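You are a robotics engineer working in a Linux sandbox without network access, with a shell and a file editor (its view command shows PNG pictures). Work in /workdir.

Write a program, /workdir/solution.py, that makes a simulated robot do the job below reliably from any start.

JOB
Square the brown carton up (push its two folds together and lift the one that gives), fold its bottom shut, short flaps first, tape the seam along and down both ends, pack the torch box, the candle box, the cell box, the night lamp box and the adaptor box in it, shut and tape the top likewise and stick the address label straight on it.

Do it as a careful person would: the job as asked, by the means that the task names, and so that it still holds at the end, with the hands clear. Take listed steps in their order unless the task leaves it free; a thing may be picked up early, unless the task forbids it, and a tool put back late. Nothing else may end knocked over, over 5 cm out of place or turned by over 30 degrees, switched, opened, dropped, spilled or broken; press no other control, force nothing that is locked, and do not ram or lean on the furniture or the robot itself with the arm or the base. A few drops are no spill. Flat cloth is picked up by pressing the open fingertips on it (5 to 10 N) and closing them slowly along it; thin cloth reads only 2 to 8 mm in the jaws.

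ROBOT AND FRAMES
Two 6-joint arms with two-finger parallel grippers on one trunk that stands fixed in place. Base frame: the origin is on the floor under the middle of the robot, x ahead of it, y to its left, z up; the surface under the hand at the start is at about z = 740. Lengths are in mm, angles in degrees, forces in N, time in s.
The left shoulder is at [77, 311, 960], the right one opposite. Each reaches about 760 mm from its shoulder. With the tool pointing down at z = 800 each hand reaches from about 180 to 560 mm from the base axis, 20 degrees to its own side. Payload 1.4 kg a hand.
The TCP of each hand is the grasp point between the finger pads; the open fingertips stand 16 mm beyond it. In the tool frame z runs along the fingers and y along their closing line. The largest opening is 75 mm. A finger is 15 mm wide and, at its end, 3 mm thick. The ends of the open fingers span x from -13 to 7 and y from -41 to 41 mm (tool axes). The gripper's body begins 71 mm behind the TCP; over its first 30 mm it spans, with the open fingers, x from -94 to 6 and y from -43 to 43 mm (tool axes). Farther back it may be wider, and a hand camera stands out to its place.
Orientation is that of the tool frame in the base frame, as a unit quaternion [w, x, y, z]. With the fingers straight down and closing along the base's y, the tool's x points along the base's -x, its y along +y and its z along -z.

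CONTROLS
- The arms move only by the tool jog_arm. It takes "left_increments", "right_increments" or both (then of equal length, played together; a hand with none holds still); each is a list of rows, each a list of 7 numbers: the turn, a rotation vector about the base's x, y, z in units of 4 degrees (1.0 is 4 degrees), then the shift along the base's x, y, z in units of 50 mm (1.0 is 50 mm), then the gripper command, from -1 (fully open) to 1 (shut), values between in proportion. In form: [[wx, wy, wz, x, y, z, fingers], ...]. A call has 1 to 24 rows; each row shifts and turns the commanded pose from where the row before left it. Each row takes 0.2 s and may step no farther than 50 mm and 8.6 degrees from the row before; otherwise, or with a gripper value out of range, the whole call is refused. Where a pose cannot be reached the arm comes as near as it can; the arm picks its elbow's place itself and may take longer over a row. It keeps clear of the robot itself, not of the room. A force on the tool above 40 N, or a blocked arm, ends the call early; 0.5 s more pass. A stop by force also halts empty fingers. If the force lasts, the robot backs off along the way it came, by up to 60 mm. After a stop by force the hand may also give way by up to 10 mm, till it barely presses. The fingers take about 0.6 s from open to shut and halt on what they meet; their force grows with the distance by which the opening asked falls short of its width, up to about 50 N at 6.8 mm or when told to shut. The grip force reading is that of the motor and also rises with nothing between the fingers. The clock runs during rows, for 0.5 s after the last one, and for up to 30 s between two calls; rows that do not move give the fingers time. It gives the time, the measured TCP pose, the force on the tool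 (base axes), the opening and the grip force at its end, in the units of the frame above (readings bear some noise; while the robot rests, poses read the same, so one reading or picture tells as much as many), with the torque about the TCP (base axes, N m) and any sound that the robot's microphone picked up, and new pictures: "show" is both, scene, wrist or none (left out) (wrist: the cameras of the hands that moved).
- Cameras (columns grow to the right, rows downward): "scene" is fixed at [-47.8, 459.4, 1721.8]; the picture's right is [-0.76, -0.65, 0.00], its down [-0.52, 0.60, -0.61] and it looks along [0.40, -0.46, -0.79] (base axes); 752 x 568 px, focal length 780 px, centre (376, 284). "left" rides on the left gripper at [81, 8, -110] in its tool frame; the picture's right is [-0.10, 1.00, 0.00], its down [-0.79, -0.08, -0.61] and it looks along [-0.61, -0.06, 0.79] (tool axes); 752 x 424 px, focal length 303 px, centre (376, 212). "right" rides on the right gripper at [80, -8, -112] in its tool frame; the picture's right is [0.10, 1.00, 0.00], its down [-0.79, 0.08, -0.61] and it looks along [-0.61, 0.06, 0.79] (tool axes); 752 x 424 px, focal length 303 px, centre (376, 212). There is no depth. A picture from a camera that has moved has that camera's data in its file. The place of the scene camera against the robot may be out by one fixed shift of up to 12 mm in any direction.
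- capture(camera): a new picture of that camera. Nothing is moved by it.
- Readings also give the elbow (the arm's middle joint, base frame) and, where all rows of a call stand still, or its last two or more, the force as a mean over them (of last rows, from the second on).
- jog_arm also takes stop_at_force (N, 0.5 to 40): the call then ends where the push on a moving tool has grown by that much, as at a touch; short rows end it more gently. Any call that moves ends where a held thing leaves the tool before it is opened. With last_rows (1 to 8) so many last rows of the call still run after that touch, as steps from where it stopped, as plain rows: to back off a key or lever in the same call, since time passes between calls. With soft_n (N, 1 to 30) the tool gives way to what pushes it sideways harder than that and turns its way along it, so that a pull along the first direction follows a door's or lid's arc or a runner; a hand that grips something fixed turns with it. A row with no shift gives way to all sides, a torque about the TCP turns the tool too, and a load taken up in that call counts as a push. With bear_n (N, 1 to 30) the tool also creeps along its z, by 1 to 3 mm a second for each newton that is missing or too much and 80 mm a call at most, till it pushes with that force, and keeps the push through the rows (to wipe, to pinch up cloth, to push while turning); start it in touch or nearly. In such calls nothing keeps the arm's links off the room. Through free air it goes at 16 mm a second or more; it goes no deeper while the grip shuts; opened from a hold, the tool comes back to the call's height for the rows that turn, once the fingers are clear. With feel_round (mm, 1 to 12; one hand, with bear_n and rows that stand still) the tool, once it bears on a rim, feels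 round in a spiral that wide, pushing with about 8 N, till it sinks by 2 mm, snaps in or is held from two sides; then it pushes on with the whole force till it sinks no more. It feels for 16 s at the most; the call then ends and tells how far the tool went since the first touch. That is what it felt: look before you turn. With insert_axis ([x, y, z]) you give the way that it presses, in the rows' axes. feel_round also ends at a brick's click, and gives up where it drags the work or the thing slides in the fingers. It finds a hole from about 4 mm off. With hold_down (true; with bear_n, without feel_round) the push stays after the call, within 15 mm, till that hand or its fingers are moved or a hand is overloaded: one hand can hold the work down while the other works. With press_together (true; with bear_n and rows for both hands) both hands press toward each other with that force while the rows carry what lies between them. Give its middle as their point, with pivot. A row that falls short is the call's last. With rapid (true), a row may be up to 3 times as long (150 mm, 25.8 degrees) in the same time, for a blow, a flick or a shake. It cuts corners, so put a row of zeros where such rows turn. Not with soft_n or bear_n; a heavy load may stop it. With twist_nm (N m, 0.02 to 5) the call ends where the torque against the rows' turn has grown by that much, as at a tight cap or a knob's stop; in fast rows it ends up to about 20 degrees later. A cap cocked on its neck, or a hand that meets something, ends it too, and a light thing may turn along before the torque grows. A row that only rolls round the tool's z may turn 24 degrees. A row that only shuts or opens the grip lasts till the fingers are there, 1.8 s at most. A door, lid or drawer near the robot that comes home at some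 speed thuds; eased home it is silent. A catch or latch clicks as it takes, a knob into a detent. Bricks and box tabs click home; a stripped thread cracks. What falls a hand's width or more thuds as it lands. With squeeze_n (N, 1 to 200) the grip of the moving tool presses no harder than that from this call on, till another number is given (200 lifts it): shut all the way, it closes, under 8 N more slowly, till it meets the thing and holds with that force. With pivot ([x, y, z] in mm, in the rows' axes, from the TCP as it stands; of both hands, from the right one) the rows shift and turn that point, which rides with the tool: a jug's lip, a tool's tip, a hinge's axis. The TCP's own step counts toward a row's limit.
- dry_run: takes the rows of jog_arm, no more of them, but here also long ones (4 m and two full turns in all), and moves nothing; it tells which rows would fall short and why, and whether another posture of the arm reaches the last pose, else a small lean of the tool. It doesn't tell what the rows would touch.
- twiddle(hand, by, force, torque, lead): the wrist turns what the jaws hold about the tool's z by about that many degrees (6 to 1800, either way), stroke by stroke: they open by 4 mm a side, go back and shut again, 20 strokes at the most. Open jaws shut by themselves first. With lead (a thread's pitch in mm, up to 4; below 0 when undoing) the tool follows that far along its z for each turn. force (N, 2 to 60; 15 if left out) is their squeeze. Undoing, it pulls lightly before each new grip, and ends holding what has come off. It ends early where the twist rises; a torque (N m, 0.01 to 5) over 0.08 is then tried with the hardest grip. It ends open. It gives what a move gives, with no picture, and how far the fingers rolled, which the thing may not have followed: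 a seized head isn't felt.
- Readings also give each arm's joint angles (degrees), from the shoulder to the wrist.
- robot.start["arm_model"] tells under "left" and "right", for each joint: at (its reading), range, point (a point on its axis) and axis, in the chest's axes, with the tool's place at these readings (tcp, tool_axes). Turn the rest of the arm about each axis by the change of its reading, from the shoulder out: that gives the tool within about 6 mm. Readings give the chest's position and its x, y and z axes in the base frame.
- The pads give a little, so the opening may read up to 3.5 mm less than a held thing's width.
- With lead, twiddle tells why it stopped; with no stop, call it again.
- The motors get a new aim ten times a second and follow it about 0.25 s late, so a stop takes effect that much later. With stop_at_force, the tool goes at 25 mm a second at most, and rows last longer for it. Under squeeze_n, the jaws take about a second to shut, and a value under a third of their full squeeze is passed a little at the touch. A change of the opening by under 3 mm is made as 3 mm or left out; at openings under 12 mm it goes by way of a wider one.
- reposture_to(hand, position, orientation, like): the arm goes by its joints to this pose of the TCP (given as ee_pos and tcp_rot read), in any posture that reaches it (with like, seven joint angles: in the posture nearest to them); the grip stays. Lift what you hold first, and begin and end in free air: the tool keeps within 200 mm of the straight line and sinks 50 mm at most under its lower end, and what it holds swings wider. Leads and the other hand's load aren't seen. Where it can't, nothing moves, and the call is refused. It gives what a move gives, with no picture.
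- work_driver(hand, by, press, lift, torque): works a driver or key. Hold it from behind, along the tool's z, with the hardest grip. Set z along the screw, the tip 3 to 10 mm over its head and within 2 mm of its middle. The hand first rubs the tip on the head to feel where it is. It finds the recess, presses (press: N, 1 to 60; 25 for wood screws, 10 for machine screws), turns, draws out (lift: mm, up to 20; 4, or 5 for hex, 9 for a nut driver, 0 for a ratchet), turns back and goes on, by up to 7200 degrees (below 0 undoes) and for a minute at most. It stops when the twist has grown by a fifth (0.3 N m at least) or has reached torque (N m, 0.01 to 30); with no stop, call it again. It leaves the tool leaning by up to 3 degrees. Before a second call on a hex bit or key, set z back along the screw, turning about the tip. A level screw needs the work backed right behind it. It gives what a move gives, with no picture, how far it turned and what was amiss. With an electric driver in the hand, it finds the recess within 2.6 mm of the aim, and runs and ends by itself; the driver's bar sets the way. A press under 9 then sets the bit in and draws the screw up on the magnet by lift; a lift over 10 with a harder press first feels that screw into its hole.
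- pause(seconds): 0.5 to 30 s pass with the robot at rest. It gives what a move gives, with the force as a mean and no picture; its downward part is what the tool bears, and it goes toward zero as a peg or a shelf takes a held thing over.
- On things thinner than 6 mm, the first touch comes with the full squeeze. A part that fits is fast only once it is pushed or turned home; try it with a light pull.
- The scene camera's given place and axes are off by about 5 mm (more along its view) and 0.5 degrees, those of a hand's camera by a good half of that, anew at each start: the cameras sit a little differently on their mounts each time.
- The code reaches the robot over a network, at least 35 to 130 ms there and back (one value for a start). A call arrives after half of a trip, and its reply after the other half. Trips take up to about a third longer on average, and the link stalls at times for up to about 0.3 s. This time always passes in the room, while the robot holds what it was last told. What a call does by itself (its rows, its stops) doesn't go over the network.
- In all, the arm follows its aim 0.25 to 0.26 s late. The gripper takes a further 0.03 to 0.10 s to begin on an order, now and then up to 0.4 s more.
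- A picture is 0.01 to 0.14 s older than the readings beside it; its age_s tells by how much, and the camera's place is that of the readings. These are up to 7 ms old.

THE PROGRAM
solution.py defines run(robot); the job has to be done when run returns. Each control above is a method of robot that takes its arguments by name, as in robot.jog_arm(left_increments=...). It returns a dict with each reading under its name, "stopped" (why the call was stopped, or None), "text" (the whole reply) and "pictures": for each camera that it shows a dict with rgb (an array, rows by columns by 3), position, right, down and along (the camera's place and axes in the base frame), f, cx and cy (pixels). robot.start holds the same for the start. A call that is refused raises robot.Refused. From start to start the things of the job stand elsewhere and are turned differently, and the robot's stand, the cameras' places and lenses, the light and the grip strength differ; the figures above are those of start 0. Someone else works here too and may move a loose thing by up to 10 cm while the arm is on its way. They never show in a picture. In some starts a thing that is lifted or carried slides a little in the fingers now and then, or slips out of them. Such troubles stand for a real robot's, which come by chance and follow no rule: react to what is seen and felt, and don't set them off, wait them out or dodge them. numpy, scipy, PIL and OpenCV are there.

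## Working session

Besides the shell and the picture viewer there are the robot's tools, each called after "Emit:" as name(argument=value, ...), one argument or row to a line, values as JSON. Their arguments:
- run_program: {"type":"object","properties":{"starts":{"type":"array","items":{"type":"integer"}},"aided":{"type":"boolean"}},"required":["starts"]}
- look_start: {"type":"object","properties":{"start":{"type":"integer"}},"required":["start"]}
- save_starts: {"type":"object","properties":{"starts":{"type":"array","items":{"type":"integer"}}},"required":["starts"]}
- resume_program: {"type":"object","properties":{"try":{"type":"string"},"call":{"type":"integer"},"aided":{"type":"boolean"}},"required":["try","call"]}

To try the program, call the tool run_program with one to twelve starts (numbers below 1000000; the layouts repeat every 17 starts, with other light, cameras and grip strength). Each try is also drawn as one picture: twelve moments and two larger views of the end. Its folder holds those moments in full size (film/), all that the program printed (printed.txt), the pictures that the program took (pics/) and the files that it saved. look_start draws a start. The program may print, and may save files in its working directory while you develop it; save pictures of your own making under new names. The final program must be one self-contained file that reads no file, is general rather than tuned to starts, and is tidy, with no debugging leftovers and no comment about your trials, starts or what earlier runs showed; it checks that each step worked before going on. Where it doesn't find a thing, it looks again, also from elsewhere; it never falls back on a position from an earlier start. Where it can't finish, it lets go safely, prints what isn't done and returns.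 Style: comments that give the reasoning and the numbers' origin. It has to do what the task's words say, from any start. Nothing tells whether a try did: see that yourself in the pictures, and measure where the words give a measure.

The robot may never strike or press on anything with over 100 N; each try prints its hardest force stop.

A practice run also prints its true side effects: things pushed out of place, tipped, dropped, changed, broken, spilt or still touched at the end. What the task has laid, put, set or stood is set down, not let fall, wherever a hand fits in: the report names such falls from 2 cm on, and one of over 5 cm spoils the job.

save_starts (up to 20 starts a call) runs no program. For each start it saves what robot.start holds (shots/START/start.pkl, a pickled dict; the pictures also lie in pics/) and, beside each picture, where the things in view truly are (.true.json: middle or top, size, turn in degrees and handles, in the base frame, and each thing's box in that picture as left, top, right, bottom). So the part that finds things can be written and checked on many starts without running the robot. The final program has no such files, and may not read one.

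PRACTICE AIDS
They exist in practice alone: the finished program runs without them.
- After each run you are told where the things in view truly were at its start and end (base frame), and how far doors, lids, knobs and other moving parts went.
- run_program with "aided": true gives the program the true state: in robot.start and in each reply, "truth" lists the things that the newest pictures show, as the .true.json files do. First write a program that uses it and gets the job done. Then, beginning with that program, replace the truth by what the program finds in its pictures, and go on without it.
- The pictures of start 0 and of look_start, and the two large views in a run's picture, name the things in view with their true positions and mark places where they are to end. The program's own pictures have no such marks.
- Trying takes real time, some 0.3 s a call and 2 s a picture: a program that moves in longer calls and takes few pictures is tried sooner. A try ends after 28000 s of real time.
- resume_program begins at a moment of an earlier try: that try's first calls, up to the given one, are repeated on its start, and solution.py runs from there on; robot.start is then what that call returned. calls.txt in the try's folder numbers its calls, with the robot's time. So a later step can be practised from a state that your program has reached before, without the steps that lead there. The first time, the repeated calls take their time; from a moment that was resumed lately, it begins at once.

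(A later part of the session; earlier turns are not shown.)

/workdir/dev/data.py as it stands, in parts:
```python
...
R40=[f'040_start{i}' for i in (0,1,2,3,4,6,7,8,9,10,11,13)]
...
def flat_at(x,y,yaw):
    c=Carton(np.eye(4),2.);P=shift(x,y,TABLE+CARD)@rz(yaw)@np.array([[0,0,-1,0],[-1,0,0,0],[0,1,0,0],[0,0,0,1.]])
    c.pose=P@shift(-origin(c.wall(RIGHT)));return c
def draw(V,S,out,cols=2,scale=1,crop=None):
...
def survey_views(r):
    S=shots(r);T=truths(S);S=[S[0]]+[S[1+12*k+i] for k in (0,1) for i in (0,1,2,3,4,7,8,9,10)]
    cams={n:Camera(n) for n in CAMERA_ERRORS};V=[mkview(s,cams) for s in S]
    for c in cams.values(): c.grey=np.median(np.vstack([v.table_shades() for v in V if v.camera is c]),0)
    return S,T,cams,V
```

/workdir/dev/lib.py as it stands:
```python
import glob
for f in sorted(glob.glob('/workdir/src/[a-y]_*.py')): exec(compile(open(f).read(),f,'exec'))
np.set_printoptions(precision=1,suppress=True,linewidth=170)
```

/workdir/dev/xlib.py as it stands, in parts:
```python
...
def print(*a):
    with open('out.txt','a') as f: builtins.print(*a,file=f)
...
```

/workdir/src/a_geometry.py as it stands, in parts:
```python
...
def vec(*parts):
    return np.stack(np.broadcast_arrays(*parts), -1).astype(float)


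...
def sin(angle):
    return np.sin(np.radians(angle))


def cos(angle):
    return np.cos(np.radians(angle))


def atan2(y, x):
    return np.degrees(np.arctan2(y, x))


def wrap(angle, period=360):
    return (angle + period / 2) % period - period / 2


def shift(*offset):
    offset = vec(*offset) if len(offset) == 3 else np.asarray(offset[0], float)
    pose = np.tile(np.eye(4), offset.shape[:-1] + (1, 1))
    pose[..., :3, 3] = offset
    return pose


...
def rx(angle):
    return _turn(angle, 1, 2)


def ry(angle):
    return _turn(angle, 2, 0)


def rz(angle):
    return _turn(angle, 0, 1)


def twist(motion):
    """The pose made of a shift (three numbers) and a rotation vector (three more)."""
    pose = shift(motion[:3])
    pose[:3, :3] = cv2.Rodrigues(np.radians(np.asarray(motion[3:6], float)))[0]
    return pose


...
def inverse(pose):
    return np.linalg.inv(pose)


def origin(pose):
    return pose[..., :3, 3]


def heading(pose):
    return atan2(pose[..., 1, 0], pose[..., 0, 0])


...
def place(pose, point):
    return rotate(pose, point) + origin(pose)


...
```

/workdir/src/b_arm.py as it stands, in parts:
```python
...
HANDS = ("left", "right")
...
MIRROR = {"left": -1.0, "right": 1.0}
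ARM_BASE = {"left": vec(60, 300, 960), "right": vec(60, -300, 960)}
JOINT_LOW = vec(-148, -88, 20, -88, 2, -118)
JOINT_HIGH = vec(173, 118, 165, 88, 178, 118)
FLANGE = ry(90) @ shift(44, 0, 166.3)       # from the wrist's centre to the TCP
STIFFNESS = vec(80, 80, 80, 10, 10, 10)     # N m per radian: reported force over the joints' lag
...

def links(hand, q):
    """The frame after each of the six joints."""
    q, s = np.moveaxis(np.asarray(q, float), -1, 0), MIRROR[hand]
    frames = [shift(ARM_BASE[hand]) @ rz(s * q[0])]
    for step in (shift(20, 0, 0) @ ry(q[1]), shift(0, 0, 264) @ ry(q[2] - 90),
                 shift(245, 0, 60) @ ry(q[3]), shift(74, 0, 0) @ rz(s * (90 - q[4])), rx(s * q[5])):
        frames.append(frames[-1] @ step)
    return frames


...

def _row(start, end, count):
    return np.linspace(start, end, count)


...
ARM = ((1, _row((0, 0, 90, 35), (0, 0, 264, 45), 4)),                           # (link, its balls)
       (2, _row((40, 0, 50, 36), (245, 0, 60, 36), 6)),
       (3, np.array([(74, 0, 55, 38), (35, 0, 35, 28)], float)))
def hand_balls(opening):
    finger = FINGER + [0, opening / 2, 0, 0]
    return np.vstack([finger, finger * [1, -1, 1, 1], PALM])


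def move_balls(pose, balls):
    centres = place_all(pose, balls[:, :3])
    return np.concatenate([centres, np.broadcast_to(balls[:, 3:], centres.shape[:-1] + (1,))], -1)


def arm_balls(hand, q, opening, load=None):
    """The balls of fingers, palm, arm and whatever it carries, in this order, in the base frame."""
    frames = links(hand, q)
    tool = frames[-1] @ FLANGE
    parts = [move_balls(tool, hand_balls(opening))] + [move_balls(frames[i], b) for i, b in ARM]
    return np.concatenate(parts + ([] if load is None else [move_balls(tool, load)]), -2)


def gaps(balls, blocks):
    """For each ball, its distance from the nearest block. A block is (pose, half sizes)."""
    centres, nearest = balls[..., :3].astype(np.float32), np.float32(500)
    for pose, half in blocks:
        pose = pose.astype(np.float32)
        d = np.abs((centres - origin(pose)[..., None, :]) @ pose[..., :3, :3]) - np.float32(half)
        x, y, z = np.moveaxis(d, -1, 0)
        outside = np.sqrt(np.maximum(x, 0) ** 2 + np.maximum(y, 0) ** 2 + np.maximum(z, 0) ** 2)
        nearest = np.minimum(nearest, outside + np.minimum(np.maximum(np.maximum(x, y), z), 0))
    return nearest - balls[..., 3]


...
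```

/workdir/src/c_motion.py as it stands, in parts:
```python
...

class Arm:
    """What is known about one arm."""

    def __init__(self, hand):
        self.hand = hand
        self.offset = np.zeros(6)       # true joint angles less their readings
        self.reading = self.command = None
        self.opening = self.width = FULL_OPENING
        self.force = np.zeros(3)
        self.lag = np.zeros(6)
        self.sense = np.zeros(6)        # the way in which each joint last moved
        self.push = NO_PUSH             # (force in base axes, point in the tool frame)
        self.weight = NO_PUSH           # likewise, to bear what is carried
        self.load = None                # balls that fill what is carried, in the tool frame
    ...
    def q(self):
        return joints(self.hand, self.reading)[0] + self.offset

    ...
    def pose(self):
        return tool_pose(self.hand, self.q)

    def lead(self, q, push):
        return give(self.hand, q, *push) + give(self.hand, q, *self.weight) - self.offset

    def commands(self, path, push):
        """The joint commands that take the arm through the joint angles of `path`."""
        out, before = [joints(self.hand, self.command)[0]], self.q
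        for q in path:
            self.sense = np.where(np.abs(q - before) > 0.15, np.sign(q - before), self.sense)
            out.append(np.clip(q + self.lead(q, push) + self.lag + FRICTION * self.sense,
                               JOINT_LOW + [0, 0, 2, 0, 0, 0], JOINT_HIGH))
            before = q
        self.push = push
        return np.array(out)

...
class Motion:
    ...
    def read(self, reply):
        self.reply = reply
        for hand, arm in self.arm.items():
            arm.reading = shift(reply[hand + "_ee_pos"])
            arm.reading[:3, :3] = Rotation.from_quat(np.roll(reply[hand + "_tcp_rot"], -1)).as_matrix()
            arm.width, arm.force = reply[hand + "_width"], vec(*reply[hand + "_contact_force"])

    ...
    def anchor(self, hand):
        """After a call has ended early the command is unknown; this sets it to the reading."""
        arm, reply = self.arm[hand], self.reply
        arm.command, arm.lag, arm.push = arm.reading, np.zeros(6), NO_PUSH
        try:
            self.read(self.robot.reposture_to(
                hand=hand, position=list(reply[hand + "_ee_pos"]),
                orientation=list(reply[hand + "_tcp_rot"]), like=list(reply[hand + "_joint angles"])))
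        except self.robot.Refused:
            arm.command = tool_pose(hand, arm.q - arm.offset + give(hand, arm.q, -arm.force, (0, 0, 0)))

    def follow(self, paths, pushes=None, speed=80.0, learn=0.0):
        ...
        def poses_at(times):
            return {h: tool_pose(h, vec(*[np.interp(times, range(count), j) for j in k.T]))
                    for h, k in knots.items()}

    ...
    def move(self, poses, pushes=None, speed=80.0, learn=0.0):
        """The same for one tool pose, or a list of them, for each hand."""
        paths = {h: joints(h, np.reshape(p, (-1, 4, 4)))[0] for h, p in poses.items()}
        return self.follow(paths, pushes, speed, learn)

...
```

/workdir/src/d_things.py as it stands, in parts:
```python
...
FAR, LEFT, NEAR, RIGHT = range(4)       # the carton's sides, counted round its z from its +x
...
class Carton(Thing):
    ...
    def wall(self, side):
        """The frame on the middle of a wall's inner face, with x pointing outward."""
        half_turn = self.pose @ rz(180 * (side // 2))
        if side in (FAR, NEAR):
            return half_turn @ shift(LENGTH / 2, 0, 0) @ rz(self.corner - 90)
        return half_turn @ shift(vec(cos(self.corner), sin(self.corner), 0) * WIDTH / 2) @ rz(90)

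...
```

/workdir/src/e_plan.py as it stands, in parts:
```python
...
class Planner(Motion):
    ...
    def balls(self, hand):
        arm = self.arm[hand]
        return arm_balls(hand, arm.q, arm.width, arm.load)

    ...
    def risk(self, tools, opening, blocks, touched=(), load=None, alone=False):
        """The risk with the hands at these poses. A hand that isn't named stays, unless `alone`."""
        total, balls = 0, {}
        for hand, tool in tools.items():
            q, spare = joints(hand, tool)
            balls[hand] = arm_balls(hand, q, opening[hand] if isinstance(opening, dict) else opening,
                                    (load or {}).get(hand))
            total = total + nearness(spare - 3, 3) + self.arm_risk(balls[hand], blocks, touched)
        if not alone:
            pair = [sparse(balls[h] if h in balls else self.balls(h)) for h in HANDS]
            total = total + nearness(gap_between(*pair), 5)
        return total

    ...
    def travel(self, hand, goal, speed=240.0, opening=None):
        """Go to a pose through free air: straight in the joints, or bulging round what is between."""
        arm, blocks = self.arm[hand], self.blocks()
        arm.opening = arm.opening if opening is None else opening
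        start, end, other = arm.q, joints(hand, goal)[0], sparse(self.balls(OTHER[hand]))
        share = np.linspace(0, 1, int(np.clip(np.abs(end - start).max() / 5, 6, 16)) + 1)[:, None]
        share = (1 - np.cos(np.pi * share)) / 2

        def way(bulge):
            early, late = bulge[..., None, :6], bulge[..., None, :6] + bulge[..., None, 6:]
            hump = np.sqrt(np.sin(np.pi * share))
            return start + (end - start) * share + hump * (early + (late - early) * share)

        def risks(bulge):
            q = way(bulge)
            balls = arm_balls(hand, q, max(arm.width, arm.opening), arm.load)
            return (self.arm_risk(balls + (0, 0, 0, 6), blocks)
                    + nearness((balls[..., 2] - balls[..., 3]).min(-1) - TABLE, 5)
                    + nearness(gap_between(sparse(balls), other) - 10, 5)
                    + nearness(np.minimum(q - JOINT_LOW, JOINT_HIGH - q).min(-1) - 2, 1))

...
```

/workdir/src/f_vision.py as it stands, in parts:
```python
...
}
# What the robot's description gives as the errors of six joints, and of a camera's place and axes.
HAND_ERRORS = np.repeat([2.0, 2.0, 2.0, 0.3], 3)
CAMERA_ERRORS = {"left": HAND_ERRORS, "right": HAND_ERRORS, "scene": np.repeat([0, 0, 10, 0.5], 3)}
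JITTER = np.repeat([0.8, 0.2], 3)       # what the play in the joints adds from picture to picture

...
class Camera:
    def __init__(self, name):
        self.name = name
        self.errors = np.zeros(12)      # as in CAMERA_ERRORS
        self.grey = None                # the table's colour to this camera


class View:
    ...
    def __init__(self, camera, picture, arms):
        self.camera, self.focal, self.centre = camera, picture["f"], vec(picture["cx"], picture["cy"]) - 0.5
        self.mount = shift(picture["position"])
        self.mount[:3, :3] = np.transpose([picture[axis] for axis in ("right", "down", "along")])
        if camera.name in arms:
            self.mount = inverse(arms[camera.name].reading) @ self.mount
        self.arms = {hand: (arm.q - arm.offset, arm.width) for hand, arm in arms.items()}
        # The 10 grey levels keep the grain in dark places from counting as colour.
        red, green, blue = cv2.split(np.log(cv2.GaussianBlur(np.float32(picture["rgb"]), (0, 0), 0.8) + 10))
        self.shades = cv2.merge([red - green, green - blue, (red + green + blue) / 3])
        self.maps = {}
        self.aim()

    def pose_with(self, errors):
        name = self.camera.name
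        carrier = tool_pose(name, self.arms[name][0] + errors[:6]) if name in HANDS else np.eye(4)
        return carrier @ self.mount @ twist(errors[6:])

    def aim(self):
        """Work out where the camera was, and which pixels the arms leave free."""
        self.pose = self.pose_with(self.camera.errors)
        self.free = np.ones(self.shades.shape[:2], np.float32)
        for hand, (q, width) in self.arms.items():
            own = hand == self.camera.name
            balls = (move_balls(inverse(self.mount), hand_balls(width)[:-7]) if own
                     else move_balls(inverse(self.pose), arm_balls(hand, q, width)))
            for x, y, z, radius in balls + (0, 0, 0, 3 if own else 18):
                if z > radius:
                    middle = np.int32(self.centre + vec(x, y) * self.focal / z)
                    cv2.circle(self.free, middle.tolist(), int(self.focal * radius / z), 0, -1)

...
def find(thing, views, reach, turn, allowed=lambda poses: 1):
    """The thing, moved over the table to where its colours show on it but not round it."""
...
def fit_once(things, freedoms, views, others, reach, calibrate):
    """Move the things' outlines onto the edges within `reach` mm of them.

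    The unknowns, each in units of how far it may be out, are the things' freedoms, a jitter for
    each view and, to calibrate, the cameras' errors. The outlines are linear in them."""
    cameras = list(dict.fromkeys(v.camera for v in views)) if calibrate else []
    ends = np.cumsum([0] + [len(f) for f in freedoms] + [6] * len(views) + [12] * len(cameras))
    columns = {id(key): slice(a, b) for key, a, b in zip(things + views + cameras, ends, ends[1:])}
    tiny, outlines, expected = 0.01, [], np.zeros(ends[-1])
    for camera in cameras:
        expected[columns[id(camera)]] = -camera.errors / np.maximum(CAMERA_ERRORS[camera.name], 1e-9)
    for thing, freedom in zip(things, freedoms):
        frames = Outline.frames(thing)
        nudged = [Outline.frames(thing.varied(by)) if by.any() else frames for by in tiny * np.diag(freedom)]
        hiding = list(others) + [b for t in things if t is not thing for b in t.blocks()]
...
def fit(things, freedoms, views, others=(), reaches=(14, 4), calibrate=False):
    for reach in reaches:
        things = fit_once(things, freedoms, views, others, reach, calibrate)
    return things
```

```bash
cd /workdir; for i in 9 18 20 26 27 30 31 32 33; do echo "#### e$i"; cat dev/e$i.py; done
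```

```text
#### e9
def run(robot):
    x = X(robot)
    T=brief(x)
    c=np.array(T['brown carton']['centre']); c[2]=740; A=rz(T['brown carton']['yaw']+90)
    W=lambda a,b,z: c+A@[a,b,z]
    RL=A@ry(-25)@rz(-90)@DOWN
    RR=A@rx(35)@DOWN;lo=np.array([-3,-18,16.])
    x.go(right=tip(W(0,-274,50),RR,lo),gr=36,gl=0)
    x.go(left=[tip(W(-60,20,100),RL),tip(W(-137,20,30),RL),tip(W(-137,20,5),RL)],tag='a')
    settle(x,left=tip(W(-137,20,7),RL))
    x.go(left=(x.cmd['left'][0]+A@[20,0,0],RL),v=20,tag='b')
    x.go(left=(x.cmd['left'][0]+A@[0,0,-25],RL),v=30,tag='c')
    x.go(right=[tip(W(0,-274,-2),RR,lo),tip(W(0,-246,-2),RR,lo)],v=50,tag='d')
    def arc(t,Ft=3,Fr=6,out=0):
        r=np.array([0,-np.cos(np.radians(t)),np.sin(np.radians(t))]);tg=np.array([0,r[2],-r[1]])
        p=np.array([0,-110,3.5])+(150+out)*r+[0,21/np.tan(np.radians(max(t,55))),-21+3.5];p[2]=max(p[2],0)
        return push('right',tip(W(*p),RR,lo),A@(Ft*tg-Fr*r),lo)
    for t in (15,30,45,60,75,90):
        x.go(right=[arc(t-7),arc(t)],v=40,tag=str(t),show='scene'); brief(x)
    x.go(left=[(x.cmd['left'][0]+[-15,0,50],RL),(x.cmd['left'][0]+[-15,120,100],RL)],show='scene'); brief(x)
    x.go(left=jpath(x,'left',cam_pose('left',W(-50,0,75),330,-50,35)),show='both'); brief(x)
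    for t in (105,120,135):
        x.go(right=[arc(t-7),arc(t)],v=40,tag=str(t),show='scene'); brief(x)
    x.go(right=[arc(t,0,0,10) for t in (120,105,90,75,60)],v=60,show='scene'); brief(x)
    x.go(right=arc(60,0,0,60),left=x.cmd['left'],hold=15,show='both'); brief(x)
    x.save()
#### e18
def run(robot):
    x = X(robot);anchor(x)
    A=rz(83);c=np.array([386,4,917.])
    W=lambda a,b,z: c+A@[a,b,z]
    RR=tool(A@[.35,-.12,-.9],x=A@[-1,0,0]);RL=tool(A@[-.35,-.12,-.9],x=A@[1,0,0])
    def arc(s,t,F,r=60):
        at=np.array((np.interp(t,[100,120],[-13,7]),0,16))
        t=np.radians(t);n=np.array([-s*np.cos(t),0,-np.sin(t)])
        return tip(W(*(np.array([s*(110-r*np.sin(t)),0,-4+r*np.cos(t)])-3.5*n)),RL if s>0 else RR,at),A@n*F,at
    def fold(ts,*a,**k): servo(x,[dict(right=arc(-1,t,*a),left=arc(1,t,*a)) for t in ts],log=True,**k);'show' in k and brief(x)
    fold((50,),0);fold((75,100),3);fold((120,135,150),4,48,show='scene');robot.pause(seconds=8);fold((150,),4,48,show='scene')
    del x.I;fold((120,90,50),0,50,show='scene')
    x.go(right=(x.cmd['right'][0]+[0,-20,90],x.cmd['right'][1]),left=[(x.cmd['left'][0]+[0,20,90],x.cmd['left'][1])])
    x.go(left=jpath(x,'left',tip([400,200,1020],rz(-30)@ry(-40)@DOWN)))
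    G=lambda z:(W(0,77,z),A@ry(-30)@DOWN)
    x.go(right=jpath(x,'right',G(115)),gr=40);x.go(right=G(62));x.go(gr=0,hold=3,tag='pinch');x.go(right=G(100))
    A=rz(12);c=np.array([410,-100,917.])
    x.go(right=jpath(x,'right',G(100)));x.go(right=G(60),v=40);x.go(gr=40,hold=3);x.go(right=G(115),show='scene');T=brief(x)
    if abs(T['brown carton']['yaw']+168)<10: A=rz(T['brown carton']['yaw']+180);c=np.array(T['brown carton']['centre'])+A@[0,-77,51]
    RR=A@rx(25)@ry(-15)@DOWN;RL=A@rx(-30)@ry(-15)@DOWN;at=np.array((-3,0,16))
    def arc(s,t,F,r=55,out=6.5):
        t=np.radians(t);n=np.array([0,-s*np.cos(t),-np.sin(t)])
        return tip(W(*(np.array([0,s*(75-r*np.sin(t)),r*np.cos(t)])-out*n)),RL if s>0 else RR,at),A@n*F,at
    x.go(right=jpath(x,'right',arc(-1,0,0,110,40)[0]),left=jpath(x,'left',arc(1,0,0,110,40)[0]),gr=0);del x.I
    fold((0,),0,64,30);fold((0,),0,64);fold((7,15,25,40),5,64,show='scene');fold((55,70,80,88),5,58,show='both');robot.pause(seconds=8)
    del x.I;fold((70,45),0,show='both')
    fold((30,),0,90,40)
    x.save()
#### e20
def run(robot):
    x = X(robot);L,R=x.arm['left'],x.arm['right']
    c=x.things['carton']=Carton(shift(445,22,866)@rz(-25)@shift(0,-76.75,0));c.flaps[UPPER,[0,2]]=90
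    x.fold({'left':LEFT,'right':RIGHT},(4,12,25,40,55,70,82,89),(64,64,63,60,56,54,52,52),8);x.see()
    x.travel('left',shift(400,250,1020)@ry(-40)@DOWN,opening=75)
    H=x.things['gun'].pose;g=shift(45,0,-2)@DOWN
    x.travel('right',up(60)@H@g,opening=75);x.settle({'right':H@g});log(x.fingers('right',0));holdgun(x,g)
    B=x.blocks();P=lambda r:shift(r[...,0],r[...,1],GUN_LEVEL)@rz(r[...,2])
    H2=P(x.choose(lambda r:x.risk({'right':P(r)@g},75,B,load={'right':R.load})+x.risk({'right':P(r)@GRASP},75,B)+nearness(place(P(r),(150,0,0))[...,1]+470,10)+nearness(place(P(r),(200,0,0))[...,0]-290,10),(320,-480,-130),(450,-250,110),'park'))
    x.go(right=up(40)@H@g);x.travel('right',up(40)@H2@g);x.settle({'right':up(15)@H2@g});x.go(40,right=H2@g);R.weight=NO_PUSH;R.load=None;x.relax('right');x.go(40,right=H2@g);H2=R.pose@inverse(g);log(origin(H2),heading(H2));H2=shift(*origin(H2)[:2],GUN_LEVEL)@rz(heading(H2));x.fingers('right',75);x.go(right=up(70)@H2@g)
    x.things['gun']=gun_at(H2);x.shot('right',pat='gun')
    x.travel('right',up(60)@H2@GRASP);x.settle({'right':H2@GRASP});log(x.fingers('right',0));x.shot('right','scene',pat='gun|carton')
#### e26
def run(robot):
    x = X(robot);L,R=x.arm['left'],x.arm['right'];L.opening=0
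    c=x.things['carton']=Carton(shift(444,22,866)@rz(-25)@shift(0,-76.75,0));c.flaps[UPPER]=90
    H2=shift(340,-450,769)@rz(60)
    C=c.pose@up(54.5);holdgun(x,GRASP);gstep(x,C,-102,16,54)
    x.go(left=up(30)@L.pose)
    P=press_top(x,C,[R.pose,gunat(C,-40,12,55),gunat(C,-126,-45,40)],18)
    gstep(x,C,-102,12,54,(0,-6),0);gstep(x,C,-110,12,46,(0,-5),0)
    gstep(x,C,-110,16,42,(0,0),0);gstep(x,C,-142,16,40,(0,0),0);gstep(x,C,-145,-22,40,(0,0),1);gstep(x,C,-143,-20,40,(0,0),1)
    for z in (-20,-35,-50): gstep(x,C,-133,z,40,(3.5,0),0)
    gstep(x,C,-160,-55,50,(0,0),0);gstep(x,C,-180,-50,70,(0,0),0);gstep(x,C,-190,-20,80,(0,0),0);gstep(x,C,-190,30,80,(0,0),0);gstep(x,C,-190,70,80,(0,0),0)
    x.go(left=P(40));x.travel('left',shift(400,250,1020)@ry(-40)@DOWN,opening=75)
    x.travel('right',up(50)@H2@GRASP,150);x.settle({'right':up(15)@H2@GRASP});x.go(40,right=H2@GRASP);R.weight=NO_PUSH;R.load=None;x.relax('right');x.go(40,right=H2@GRASP);x.fingers('right',75);x.go(right=up(70)@H2@GRASP);x.things['gun']=gun_at(H2)
    peek(x,place(C,(-110,0,-20)),-40,30,h='right',dist=230);x.travel('right',shift(330,-400,1000)@ry(-30)@DOWN)
    peek(x,place(C,(60,-30,0)),-90,-20,dist=270);x.shot('scene')
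    half(x)
#### e27
def run(robot):
    x = X(robot);L,R=x.arm['left'],x.arm['right']
    c=x.things['carton']=Carton(shift(443,17,866)@rz(-22)@shift(0,-76.75,0));c.flaps[UPPER]=90;C0=c.pose
    x.things['gun']=gun_at(shift(338,-441,769)@rz(60))
    quarter(x);x.travel('left',shift(400,250,1020)@ry(-40)@DOWN,opening=75)
    carry(x,'right',NEAR,LOWER,shift(0,30,0)@C0@ry(180))
#### e30
def run(robot):
    x = X(robot);L,R=x.arm['left'],x.arm['right']
    for n in BOXES: del x.things[n]
    c=x.things['carton']=Carton(shift(414,-22,792.5)@rz(-24),92);c.flaps[LOWER]=90
    x.things['gun']=gun_at(shift(338,-441,769)@rz(60))
    c.flaps[UPPER,[0,2]]=90;LP=pushers(x,(LEFT,RIGHT),(89,89),ys=(-12,10));c.flaps[UPPER]=0
    def extra(P):
        return sum(x.risk({'left':LP[0].tool(t,o)[0],'right':P[1].tool(98)[0]},0,[])+x.risk({'right':P[1].tool(98)[0]},0,[c.folded([LEFT],t).panel(LEFT,UPPER)],alone=True) for t,o in ((0,25),(60,0),(89,0)))
    SP=pushers(x,(NEAR,FAR),(150,98),extra,ys=(20,-20))
    x.travel('right',shift(330,-400,1000)@ry(-30)@DOWN,opening=0)
    def bear(p,t,F):
        for f in (F/2,F): x.move({p.hand:p.tool(t)[0]},{p.hand:(vec(0,0,-f),p.tool(t)[1])},speed=50)
        log('bear',place(inverse(c.pose)@x.arm[p.hand].pose,p.tool(t)[1]),x.arm[p.hand].force)
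    meet(x,SP);push(x,SP,(6,20,40,60,80,96));bear(SP[1],100,25);x.shot('right')
    push(x,SP[:1],(112,128,140,149));x.wait(6);leave(x,SP[:1],88);x.shot('left')
    meet(x,LP[:1]);push(x,LP[:1],(4,12,25,38));x.shot('right');push(x,LP[:1],(50,62,75,86));bear(LP[0],90,22);x.shot('left')
    leave(x,SP[1:],86);meet(x,LP[1:]);x.shot('scene');push(x,LP[1:],(4,12,25,38));x.shot('scene')
    push(x,LP[1:],(50,62,75,89));x.shot('left');x.wait(6);leave(x,LP,50);x.shot('scene')
    x.travel('left',shift(400,250,1020)@ry(-40)@DOWN,opening=75)
    H2=x.things['gun'].pose;x.see()
    x.travel('right',up(60)@H2@GRASP,opening=75);x.settle({'right':H2@GRASP});log(x.fingers('right',0))
    C=c.pose@up(52.75);holdgun(x,GRASP);x.go(60,right=up(60)@R.pose)
    x.travel('right',gunat(C,150,0,85),150);x.shot('right',pat='gun')
    P=hold_down(x,C,-75,-40,[gunat(C,126,-50,85),gunat(C,60,12,72)],((58,0),(35,5),(18,10),(0,16)))
    gstep(x,C,138,-45,85)
    for z in (-45,-28,-12): gstep(x,C,125.5,z,85,(-3.5,0),0)
    gstep(x,C,128,-12,85,(0,0),0);gstep(x,C,128,12,80,(0,0),0);gstep(x,C,104,18,75,(0,0),0)
    for s in (104,80,60): gservo(x,C,s,12,72,90,8)
    x.go(left=P(30));c.flaps[UPPER]=90
    P=press_top(x,C,[R.pose,gunat(C,-40,12,55),gunat(C,-126,-45,46),gunat(C,-140,-22,46)],16)
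    for s,phi in ((20,62),(-25,55),(-60,55),(-85,50),(-103,46)): gservo(x,C,s,12,phi,90,7)
    gstep(x,C,-103,16,46,(0,0),0);gstep(x,C,-136,16,46,(0,0),0);gstep(x,C,-138,-22,46,(0,0),1)
    for z in (-20,-35,-50): gstep(x,C,-126,z,46,(3.5,0),0)
    gstep(x,C,-150,-45,56,(0,0),0);gstep(x,C,-160,20,75,(0,0),0);gstep(x,C,-160,60,75,(0,0),0);gstep(x,C,-160,100,75,(0,0),0)
    x.go(left=P(40));x.travel('left',shift(400,300,1020)@ry(-40)@DOWN,opening=75)
    x.travel('right',up(50)@H2@GRASP,150);x.settle({'right':up(15)@H2@GRASP});x.go(40,right=H2@GRASP);R.weight=NO_PUSH;R.load=None;x.relax('right');x.go(40,right=H2@GRASP);x.fingers('right',75);x.go(right=up(70)@H2@GRASP);x.things['gun']=gun_at(H2);x.shot('scene')
    Lb=x.things['feeder'].pose;O=x.blocks('feeder')
    x.see();C=c.pose@up(52.75)
    G=lambda r:shift(-43,0,0)@rz(r[...,0])@ry(90+r[...,2])@rz(90+180*np.round(r[...,1]))@shift(0,0,-16)
    r=x.choose(lambda r:sum(x.risk({'right':P@G(r)@shift(0,0,-d)},20,O,alone=True) for d in (0,40) for P in (Lb,C@up(20)))+.01*(r[:,0]/30)**2+.03*(r[:,2]/15)**2,(-45,0,0),(45,1,30),'label');g=G(r);T=Lb@g
    x.travel('right',Lb@shift(-45,0,0)@g,opening=30);x.settle({'right':Lb@shift(-25,0,0)@g});x.settle({'right':T});log(x.fingers('right',0))
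    x.go(40,right=up(25)@T);x.go(80,right=up(130)@T);x.shot('right',pat='label')
    x.travel('right',C@shift(15,0,95)@g,150);x.settle({'right':C@shift(15,0,75)@g});peek(x,origin(C),-130,-60,'label|carton')
    for ds,z in ((8,50),(0,30),(-4,20)): x.go(40,right=C@shift(ds,0,z)@g);x.shot('left',pat='label')
    Q=lambda r,s,z,b=0:touching(C@rx(-r[...,0])@ry(-r[...,1])@rz(r[...,2])@DOWN,place(C,(s,b,z)),(0,0,-1.))
    r=x.choose(lambda r:sum(x.risk({'left':Q(r,s,0)[0]},0,x.blocks('carton'),c.blocks()) for s in (0,40))+.02*(r[:,0]**2+r[:,1]**2)/900,(0,-30,-150),(50,45,150),'dab')
    def dab(s,b=0,F=6):
        x.go(120,left=Q(r,s,18,b)[0]);x.move({'left':Q(r,s,0,b)[0]},speed=50);x.move({'left':Q(r,s,0,b)[0]},{'left':(vec(0,0,-F),Q(r,s,0)[1])})
    x.travel('left',Q(r,25,35)[0],opening=0);dab(25);x.shot('left',pat='label')
    x.fingers('right',16);x.shot('right',pat='label')
    for d in (-12,-25,-50): x.go(30,right=C@shift(d,0,20)@g);log(R.force,place(inverse(C)@R.pose@inverse(g),(0,0,0)));x.shot('right',pat='label')
    x.go(right=C@shift(-60,-60,90)@g);x.shot('right',pat='label');x.go(left=Q(r,25,18)[0])
    for s in (0,-25,-48): dab(s);x.go(120,left=Q(r,s,18)[0]);x.shot('right',pat='label')
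    peek(x,origin(C),-130,-60,'label|carton')
#### e31
def run(robot):
    x = X(robot);L,R=x.arm['left'],x.arm['right']
    for n in BOXES: del x.things[n]
    c=x.things['carton']=Carton(shift(414,-22,792.5)@rz(-24),92);c.flaps[LOWER]=90
    x.things['gun']=gun_at(shift(338,-441,769)@rz(60))
    c.flaps[UPPER]=(88,53,88,50);H2=x.things['gun'].pose;c.pose=shift(440,49,792.5)@rz(-24)@shift(2,-76.75,0)
    C=c.pose@up(52.75);holdgun(x,GRASP);x.go(80,right=up(60)@R.pose)
    x.travel('right',gunat(C,150,70,85),150);x.go(right=gunat(C,150,0,85));x.shot('right',pat='gun')
    P=hold_down(x,C,-75,-40,[gunat(C,126,-50,85),gunat(C,60,12,72)],((58,0),(35,5),(18,10),(0,16)))
    gstep(x,C,138,-45,85)
    for z in (-45,-28,-12): gstep(x,C,125.5,z,85,(-3.5,0),0)
    gstep(x,C,128,-12,85,(0,0),0);gstep(x,C,128,12,80,(0,0),0);gstep(x,C,104,18,75,(0,0),0)
    for s in (104,80,60): gservo(x,C,s,12,72,90,8)
    x.go(left=P(30));c.flaps[UPPER]=90
    P=press_top(x,C,[R.pose,gunat(C,-40,12,55),gunat(C,-126,-45,46),gunat(C,-140,-22,46)],16)
    for s,phi in ((20,62),(-25,55),(-60,55),(-85,50),(-103,46)): gservo(x,C,s,12,phi,90,7)
    gstep(x,C,-103,16,46,(0,0),0);gstep(x,C,-136,16,46,(0,0),0);gstep(x,C,-138,-22,46,(0,0),1)
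    for z in (-20,-35,-50): gstep(x,C,-126,z,46,(3.5,0),0)
    gstep(x,C,-150,-45,56,(0,0),0);gstep(x,C,-160,20,75,(0,0),0);gstep(x,C,-160,60,75,(0,0),0);gstep(x,C,-160,100,75,(0,0),0)
    x.go(left=P(40));x.travel('left',shift(400,300,1020)@ry(-40)@DOWN,opening=75)
    x.travel('right',up(50)@H2@GRASP,150);x.settle({'right':up(15)@H2@GRASP});x.go(40,right=H2@GRASP);R.weight=NO_PUSH;R.load=None;x.relax('right');x.go(40,right=H2@GRASP);x.fingers('right',75);x.go(right=up(70)@H2@GRASP);x.things['gun']=gun_at(H2);x.shot('scene')
    Lb=x.things['feeder'].pose;O=x.blocks('feeder')
    T=x.shot('scene')
    if 'brown carton' in T: t=T['brown carton'];c.pose=shift(t['centre'])@rz(t['yaw'])@shift(2,-76.75,0);C=c.pose@up(52.75)
    G=lambda r:shift(-43,0,0)@rz(r[...,0])@ry(90+r[...,2])@rz(90+180*np.round(r[...,1]))@shift(0,0,-16)
    r=x.choose(lambda r:sum(x.risk({'right':P@G(r)@shift(0,0,-d)},20,O,alone=True) for d in (0,40) for P in (Lb,C@up(20)))+.01*(r[:,0]/30)**2+.03*(r[:,2]/15)**2,(-45,0,0),(45,1,30),'label');g=G(r);T=Lb@g
    x.travel('right',Lb@shift(-45,0,0)@g,opening=30);x.settle({'right':Lb@shift(-25,0,0)@g});x.settle({'right':T});log(x.fingers('right',0))
    x.go(40,right=up(25)@T);x.go(80,right=up(130)@T);x.shot('right',pat='label')
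    x.travel('right',C@shift(15,0,95)@g,150);x.settle({'right':C@shift(15,0,75)@g});peek(x,origin(C),-130,-60,'label|carton')
    for ds,z in ((8,50),(0,30),(-4,20)): x.go(40,right=C@shift(ds,0,z)@g);x.shot('left',pat='label')
    Q=lambda r,s,z,b=0:touching(C@rx(-r[...,0])@ry(-r[...,1])@rz(r[...,2])@DOWN,place(C,(s,b,z)),(0,0,-1.))
    r=x.choose(lambda r:sum(x.risk({'left':Q(r,s,0)[0]},0,x.blocks('carton'),c.blocks()) for s in (0,40))+.02*(r[:,0]**2+r[:,1]**2)/900,(0,-30,-150),(50,45,150),'dab')
    def dab(s,b=0,F=6):
        x.go(120,left=Q(r,s,18,b)[0]);x.move({'left':Q(r,s,0,b)[0]},speed=50);x.move({'left':Q(r,s,0,b)[0]},{'left':(vec(0,0,-F),Q(r,s,0)[1])})
    x.travel('left',Q(r,25,35)[0],opening=0);dab(25);x.shot('left',pat='label')
    x.fingers('right',16);x.shot('right',pat='label')
    for d in (-12,-25,-50): x.go(30,right=C@shift(d,0,20)@g);log(R.force,place(inverse(C)@R.pose@inverse(g),(0,0,0)));x.shot('right',pat='label')
    x.go(right=C@shift(-60,-60,90)@g);x.shot('right',pat='label');x.go(left=Q(r,25,18)[0])
    for s in (0,-25,-48): dab(s);x.go(120,left=Q(r,s,18)[0]);x.shot('right',pat='label')
    peek(x,origin(C),-130,-60,'label|carton')
#### e32
def run(robot):
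    x = X(robot);L,R=x.arm['left'],x.arm['right']
    for n in BOXES: del x.things[n]
    c=x.things['carton']=Carton(shift(414,-22,792.5)@rz(-24),92);c.flaps[LOWER]=90
    x.things['gun']=gun_at(shift(338,-441,769)@rz(60))
    c.flaps[UPPER]=90;c.pose=shift(441,76,792.5)@rz(-23)@shift(2,-76.75,0);C=c.pose@up(52.75);Lb=x.things['feeder'].pose;O=x.blocks('feeder')
    G=lambda r:shift(-35,0,0)@rz(r[...,0])@ry(90+r[...,2])@rz(90+180*np.round(r[...,1]))@shift(0,0,-16)
    r=x.choose(lambda r:sum(x.risk({'right':P@G(r)@shift(0,0,-d)},20,O,alone=True) for d in (0,40) for P in (Lb,C@up(20)))+.01*(r[:,0]/30)**2+.03*(r[:,2]/15)**2,(-45,0,0),(45,1,22),'label');g=G(r);T=Lb@g
    x.travel('right',Lb@shift(-45,0,0)@g,opening=30);x.settle({'right':Lb@shift(-25,0,0)@g});x.settle({'right':T});x.shot('right',pat='label');log(x.fingers('right',0));x.shot('right',pat='label')
    x.go(40,right=up(25)@T);x.go(80,right=up(130)@T);x.shot('right',pat='label')
    x.travel('right',C@shift(15,0,95)@g,150);x.settle({'right':C@shift(15,0,75)@g});peek(x,origin(C),-130,-60,'label|carton')
    for ds,z in ((8,50),(0,30),(-4,20)): x.go(40,right=C@shift(ds,0,z)@g);x.shot('left',pat='label')
    Q=lambda r,s,z,b=0:touching(C@rx(-r[...,0])@ry(-r[...,1])@rz(r[...,2])@DOWN,place(C,(s,b,z)),(0,0,-1.))
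    r=x.choose(lambda r:sum(x.risk({'left':Q(r,s,0)[0]},0,x.blocks('carton'),c.blocks()) for s in (0,40))+.02*(r[:,0]**2+r[:,1]**2)/900,(0,-30,-150),(50,45,150),'dab')
    def dab(s,b=0,F=6):
        x.go(120,left=Q(r,s,18,b)[0]);x.move({'left':Q(r,s,0,b)[0]},speed=50);x.move({'left':Q(r,s,0,b)[0]},{'left':(vec(0,0,-F),Q(r,s,0)[1])})
    x.travel('left',Q(r,25,35)[0],opening=0);dab(25);x.shot('left',pat='label')
    x.fingers('right',16);x.shot('right',pat='label')
    for d in (-12,-25,-50): x.go(30,right=C@shift(d,0,20)@g);log(R.force,place(inverse(C)@R.pose@inverse(g),(0,0,0)));x.shot('right',pat='label')
    x.go(right=C@shift(-60,-60,90)@g);x.shot('right',pat='label');x.go(left=Q(r,25,18)[0])
    for s in (0,-25,-48): dab(s);x.go(120,left=Q(r,s,18)[0]);x.shot('right',pat='label')
    peek(x,origin(C),-130,-60,'label|carton')
    x.go(left=up(60)@L.pose);peek(x,place(C,(-113,0,-40)),0,45,'label',h='right',dist=220)
#### e33
SURVEY=[[-10,0,75,75,100,-65],[10,15,60,70,85,-95],[60,-15,120,65,130,-90],[65,15,85,70,120,-100],[65,0,100,70,145,0],[30,0,110,55,100,0],[15,0,75,65,100,0],[45,10,70,75,80,75],[65,20,75,55,105,105],[0,20,95,45,30,100],[-20,-5,105,55,25,90],[0,10,70,70,85,30]]
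HOME=[-25,-10,95,70,90,0]
def run(robot):
    x=Planner(Spy(robot))
    x.things['unseen']=Thing(np.eye(4),[block((500,0,790),(700,1600,120)),block((760,0,880),(400,1600,280)),block((500,720,830),(700,400,200)),block((500,-780,850),(700,400,300))])
    for h in HANDS: x.travel(h,tool_pose(h,HOME),opening=0)
    x.robot.capture(camera='scene')
    for h in HANDS:
        for q in SURVEY:
            x.travel(h,tool_pose(h,q));a=x.arm[h].q;x.wait(.5);log(h,np.round((x.arm[h].q-a)*100));x.robot.capture(camera=h)
        x.travel(h,tool_pose(h,HOME))
    x.robot.capture(camera='scene')
```

```bash
cd /workdir; mkdir -p old && cp -r src old/src_ctx5 && python - <<'EOF'
import re
p='src/b_arm.py';s=open(p).read()
a=s.index('def links(hand, q):');b=s.index('def _row(')
s=s[:a]+s[b:]
a=s.index('def arm_balls(');b=s.index('def gaps(')
s=s[:a]+s[b:]
s+='''class Linkage:
    """The geometry of one arm."""

    def __init__(self, hand, error=np.zeros(6)):
        self.mirror, self.base = MIRROR[hand], shift(ARM_BASE[hand]) @ twist(error)

    def links(self, q):
        """The frame after each of the six joints."""
        q, s = np.moveaxis(np.asarray(q, float), -1, 0), self.mirror
        frames = [self.base @ rz(s * q[0])]
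        for step in (shift(20, 0, 0) @ ry(q[1]), shift(0, 0, 264) @ ry(q[2] - 90),
                     shift(245, 0, 60) @ ry(q[3]), shift(74, 0, 0) @ rz(s * (90 - q[4])), rx(s * q[5])):
            frames.append(frames[-1] @ step)
        return frames

    def tool_pose(self, q):
        return self.links(q)[-1] @ FLANGE

    def joints(self, tool):
        """Joint angles for a tool pose, and the degrees left to the nearest limit (< 0: no reach)."""
        s, wrist = self.mirror, inverse(self.base) @ tool @ inverse(FLANGE)
        x, y, z = np.moveaxis(origin(wrist), -1, 0)
        azimuth = atan2(y, x)
        m = rz(-azimuth) @ wrist
        yaw = np.degrees(np.arcsin(np.clip(m[..., 1, 0], -1, 1)))
        pitch = wrap(atan2(-m[..., 2, 0], m[..., 0, 0]) - 60) + 60
        roll = atan2(-m[..., 1, 2], m[..., 1, 1])
        out, up = np.hypot(x, y) - 20 - 74 * cos(pitch), z + 74 * sin(pitch)
        upper, fore, span = 264.0, np.hypot(245, 60), np.hypot(out, up)
        bend = np.degrees(np.arccos(np.clip((span**2 - upper**2 - fore**2) / (2 * upper * fore), -1, 1)))
        shoulder = atan2(out, up) - atan2(fore * sin(bend), upper + fore * cos(bend))
        elbow = bend + atan2(60, 245)
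        q = vec(s * azimuth, shoulder, elbow, pitch + 90 - shoulder - elbow, 90 - s * yaw, s * roll)
        return q, self.spare(q) - np.maximum(0, span - upper - fore) / 3

    def spare(self, q):
        return np.minimum(q - JOINT_LOW, JOINT_HIGH - q).min(-1)

    def give(self, q, force, at):
        """How far the command has to lead the joints for the tool point `at` to push with `force`."""
        s, frames = self.mirror, self.links(q)
        point = place(frames[-1] @ FLANGE, at)
        axes = ((2, s), (1, 1), (1, 1), (1, 1), (2, -s), (0, s))
        torque = [sign * (np.cross(f[..., :3, axis], point - origin(f)) * force).sum(-1) / 1000
                  for f, (axis, sign) in zip(frames, axes)]
        return np.degrees(vec(*torque) / STIFFNESS)

    def balls(self, q, opening, load=None):
        """The balls of fingers, palm, arm and whatever it carries, in this order."""
        frames = self.links(q)
        tool = frames[-1] @ FLANGE
        parts = [move_balls(tool, hand_balls(opening))] + [move_balls(frames[i], b) for i, b in ARM]
        return np.concatenate(parts + ([] if load is None else [move_balls(tool, load)]), -2)


'''
open(p,'w').write(s)

p='src/c_motion.py';s=open(p).read()
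s=s.replace('''class Arm:
    """What is known about one arm."""

    def __init__(self, hand):
        self.hand = hand
''','''class Arm(Linkage):
    """What is known about one arm. Readings and commands are those of the `ideal` linkage."""

    def __init__(self, hand):
        super().__init__(hand)
        self.ideal = Linkage(hand)
''')
s=s.replace('joints(self.hand, self.reading)','self.ideal.joints(self.reading)').replace('joints(self.hand, self.command)','self.ideal.joints(self.command)')
s=s.replace('''        return tool_pose(self.hand, self.q)
''','''        return self.tool_pose(self.q)

    def spare(self, q):
        return np.minimum(super().spare(q), super().spare(q - self.offset))
''').replace('give(self.hand, q,','self.give(q,')
s=s.replace('tool_pose(hand, arm.q - arm.offset + give(hand, arm.q, -arm.force, (0, 0, 0)))','arm.ideal.tool_pose(arm.q - arm.offset + arm.give(arm.q, -arm.force, (0, 0, 0)))')
s=s.replace('{h: tool_pose(h, vec(','{h: self.arm[h].ideal.tool_pose(vec(').replace('joints(h, np.reshape','self.arm[h].joints(np.reshape')
open(p,'w').write(s)

p='src/e_plan.py';s=open(p).read()
s=s.replace('arm_balls(hand, arm.q,','arm.balls(arm.q,').replace('''joints(hand, tool)
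            balls[hand] = arm_balls(hand, q, opening[hand] if isinstance(opening, dict) else opening,
                                    (load or {}).get(hand))''','''self.arm[hand].joints(tool)
            balls[hand] = self.arm[hand].balls(q, opening[hand] if isinstance(opening, dict) else opening,
                                               (load or {}).get(hand))''').replace('joints(hand, goal)','arm.joints(goal)').replace('arm_balls(hand, q, max','arm.balls(q, max').replace('np.minimum(q - JOINT_LOW, JOINT_HIGH - q).min(-1) - 2','arm.spare(q) - 2')
open(p,'w').write(s)

p='src/f_vision.py';s=open(p).read()
s=s.replace('''# What the robot's description gives as the errors of six joints, and of a camera's place and axes.
HAND_ERRORS = np.repeat([2.0, 2.0, 2.0, 0.3], 3)
CAMERA_ERRORS = {"left": HAND_ERRORS, "right": HAND_ERRORS, "scene": np.repeat([0, 0, 10, 0.5], 3)}
''','''# How far a camera's mount may be out (shift, turn), and for a hand's camera also the base of its
# arm (shift, turn) and the readings of the six joints; after the robot's description.
MOUNT, BASE, JOINTS = slice(0, 6), slice(6, 12), slice(12, 18)
HAND_ERRORS = np.repeat([2.0, 0.3, 8.0, 0.6, 2.0, 2.5], 3)
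CAMERA_ERRORS = {"left": HAND_ERRORS, "right": HAND_ERRORS, "scene": np.repeat([8, 0.5, 0, 0, 0, 0], 3)}
''').replace('np.zeros(12)      # as in','np.zeros(18)      # as in').replace('[12] * len(cameras)','[18] * len(cameras)')
s=s.replace('''        carrier = tool_pose(name, self.arms[name][0] + errors[:6]) if name in HANDS else np.eye(4)
        return carrier @ self.mount @ twist(errors[6:])''','''        pose = self.mount @ twist(errors[MOUNT])
        if name in HANDS:
            pose = Linkage(name, errors[BASE]).tool_pose(self.arms[name][0] + errors[JOINTS]) @ pose
        return pose''')
s=s.replace('{hand: (arm.q - arm.offset, arm.width) for','{hand: (arm.q - arm.offset, arm.width, arm) for').replace('for hand, (q, width) in self.arms','for hand, (q, width, arm) in self.arms').replace('arm_balls(hand, q, width)','arm.balls(q + arm.offset, width)')
open(p,'w').write(s)
EOF
cat > dev/v1.py <<'EOF'
exec(open('/workdir/dev/lib.py').read());exec(open('/workdir/dev/data.py').read())
E={}
for r in R40:
    t0=time.time();S,T,cams,V=survey_views(r);t1=time.time()
    c=find(flat_at(400,-50,0),V,(200,250),50);t2=time.time();w=origin(c.wall(RIGHT))
    c,=fit([c],[ONC],V,(),(60,25,8,4),True);t=T['brown carton']
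    print(r[9:],(origin(c.wall(RIGHT))-t['centre'])[:2],'yaw %.1f'%(heading(c.pose)-t['yaw']),'%.2f'%c.proof,cams['left'].errors[6:],cams['right'].errors[6:],'%.1f %.1f %.1f'%(t1-t0,t2-t1,time.time()-t2))
    E[r]={n:k.errors for n,k in cams.items()}
pickle.dump(E,open('/tmp/cal.pkl','wb'))
EOF
timeout 280 python dev/v1.py
```

```text
0 [-1.8 -0.3] yaw 0.1 0.98 [-10.7   3.8  -2.3  -0.2   0.1  -0.    0.4  -0.4  -0.2  -2.8   0.5   0.7] [ 5.8  0.2 -0.4  0.2 -0.9 -0.1 -1.   1.7 -0.1  2.2 -2.4 -1.3] 0.5 0.4 1.8
1 [ 3.2 -6.9] yaw -0.8 0.95 [-1.2  2.4 -0.9 -0.3 -0.9 -0.   0.2  0.9 -0.1 -1.2 -2.3  1.2] [ 1.1 -2.3 -2.2  0.1 -1.2 -0.1 -0.6  0.2  0.8  1.5  1.5  1.3] 0.5 0.4 1.8
2 [-5.4 -1.8] yaw -0.5 0.97 [-2.1 -0.7 -2.  -0.5 -0.4 -0.1  0.6  0.7 -0.1 -0.1  1.6 -1. ] [ 2.1  3.5  0.1  0.3  0.1  0.1  0.6  0.2  0.3  1.   2.8 -3.2] 0.4 0.3 1.8
3 [ 0.1 -4.7] yaw -0.6 0.98 [-4.1  1.6 -1.7 -0.7  0.4 -0.1  1.5  0.  -0.5 -2.4  2.3 -0.5] [ 5.4 -0.9  1.1  0.2 -0.  -0.1 -0.7  0.6  0.3  1.6  0.8  5.6] 0.4 0.4 1.7
4 [-2.2 -5.3] yaw -0.5 0.96 [-9.9  3.   0.9 -0.7 -0.1 -0.2  1.7  0.5 -0.2 -3.1  1.5 -0.6] [14.1 -0.4 -3.5  0.1 -0.3 -0.1 -1.1  0.2  1.1  4.6 -0.3 -1.3] 0.4 0.4 1.7
6 [0.8 3.5] yaw 1.1 0.96 [ 6.8  2.2 -3.7 -0.6 -0.8  0.  -0.5 -0.2  1.3  2.1  0.9 -0.7] [-8.5  1.1  0.2 -0.3 -0.9 -0.  -0.1  1.1 -0.2 -2.  -1.5  1.5] 0.4 0.4 1.7
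7 [-2.9 -4.2] yaw -0.6 0.99 [-3.2  0.5 -4.9 -0.4 -0.1 -0.1  0.6 -0.5  0.4 -1.8  0.5 -0.9] [ 5.3  0.6  1.3  0.1 -0.1 -0.  -0.3  0.9  0.1  0.9 -0.  -2.5] 0.4 0.3 1.7
8 [-5.8 -4. ] yaw 0.2 0.97 [-0.3  6.   1.8 -0.1 -0.  -0.   0.   0.7 -0.5  0.8 -1.5  6.5] [ 6.8  1.2 -5.7  0.1 -0.5 -0.  -0.  -0.3  0.7  3.   1.4 -1.7] 0.4 0.4 1.8
9 [-7.   1.8] yaw -0.2 0.98 [ 1.2  2.6 -8.  -0.4 -0.2 -0.1  0.6 -0.8  1.5 -0.4  1.5  1.2] [ 1.8  2.  -2.1  0.3 -0.6 -0.  -0.2  1.6 -0.4  2.4  0.5  1.7] 0.4 0.4 1.7
10 [-0.9  2.8] yaw -0.1 0.98 [ 3.3  7.3 -7.2 -0.5 -0.1  0.  -0.5 -0.3  0.5  1.3 -1.1  2.5] [-3.3 -1.1 -0.2  0.2 -0.3  0.   0.   1.3 -0.4 -1.3 -1.2  2.2] 0.4 0.4 1.8
11 [-3.   2.2] yaw -0.0 0.98 [-6.5  0.6 -1.4 -0.5 -0.6 -0.1  0.7  0.8  0.3 -2.4  2.2 -1.3] [ 0.9  0.9  0.7  0.2 -0.3 -0.  -0.2  0.2  0.3  0.3 -0.2  2.7] 0.4 0.4 1.8
13 [-5.3  3.3] yaw -0.8 0.78 [ -4.  -10.9   8.8  -1.3   0.3  -0.    0.2   5.9  -2.    0.7   2.3  -0.8] [ 1.7  8.9  1.4  0.1 -0.2 -0.1 -0.6  0.9 -0.3  2.2 -0.3 -2. ] 0.4 0.3 1.7
```

```bash
cd /workdir; cat > dev/v4.py <<'EOF'
exec(open('/workdir/dev/lib.py').read());exec(open('/workdir/dev/data.py').read())
S,T,cams,V=survey_views('040_start13')
c=find(flat_at(400,-50,0),V,(200,250),50);t=T['brown carton']
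for reach in (60,25,8,4):
    c,=fit([c],[ONC],V,(),(reach,),True)
    print((origin(c.wall(RIGHT))-t['centre'])[:2],'yaw %.1f'%(heading(c.pose)-t['yaw']),'%.2f'%c.proof,cams['left'].errors[6:])
draw(V[1:10],S[1:10],'/tmp/m.png',3,.7)
EOF
timeout 200 python dev/v4.py
```

```text
[-3.2  2.7] yaw -1.3 0.71 [-4.6 -9.3  6.5 -2.   1.6 -0.2  2.1  7.7 -5.4  1.3  3.5 -0. ]
[-3.3  2.8] yaw -1.0 0.78 [ -5.2 -10.4   9.9  -1.7   1.3  -0.1   1.    7.   -4.4   1.4   2.9  -0.4]
[-4.7  3.1] yaw -0.8 0.79 [ -4.7 -10.8   6.7  -1.4   0.6  -0.    0.6   6.4  -3.3   1.4   2.5  -0.5]
[-5.3  3.3] yaw -0.8 0.78 [ -4.  -10.9   8.8  -1.3   0.3  -0.    0.2   5.9  -2.    0.7   2.3  -0.8]
```

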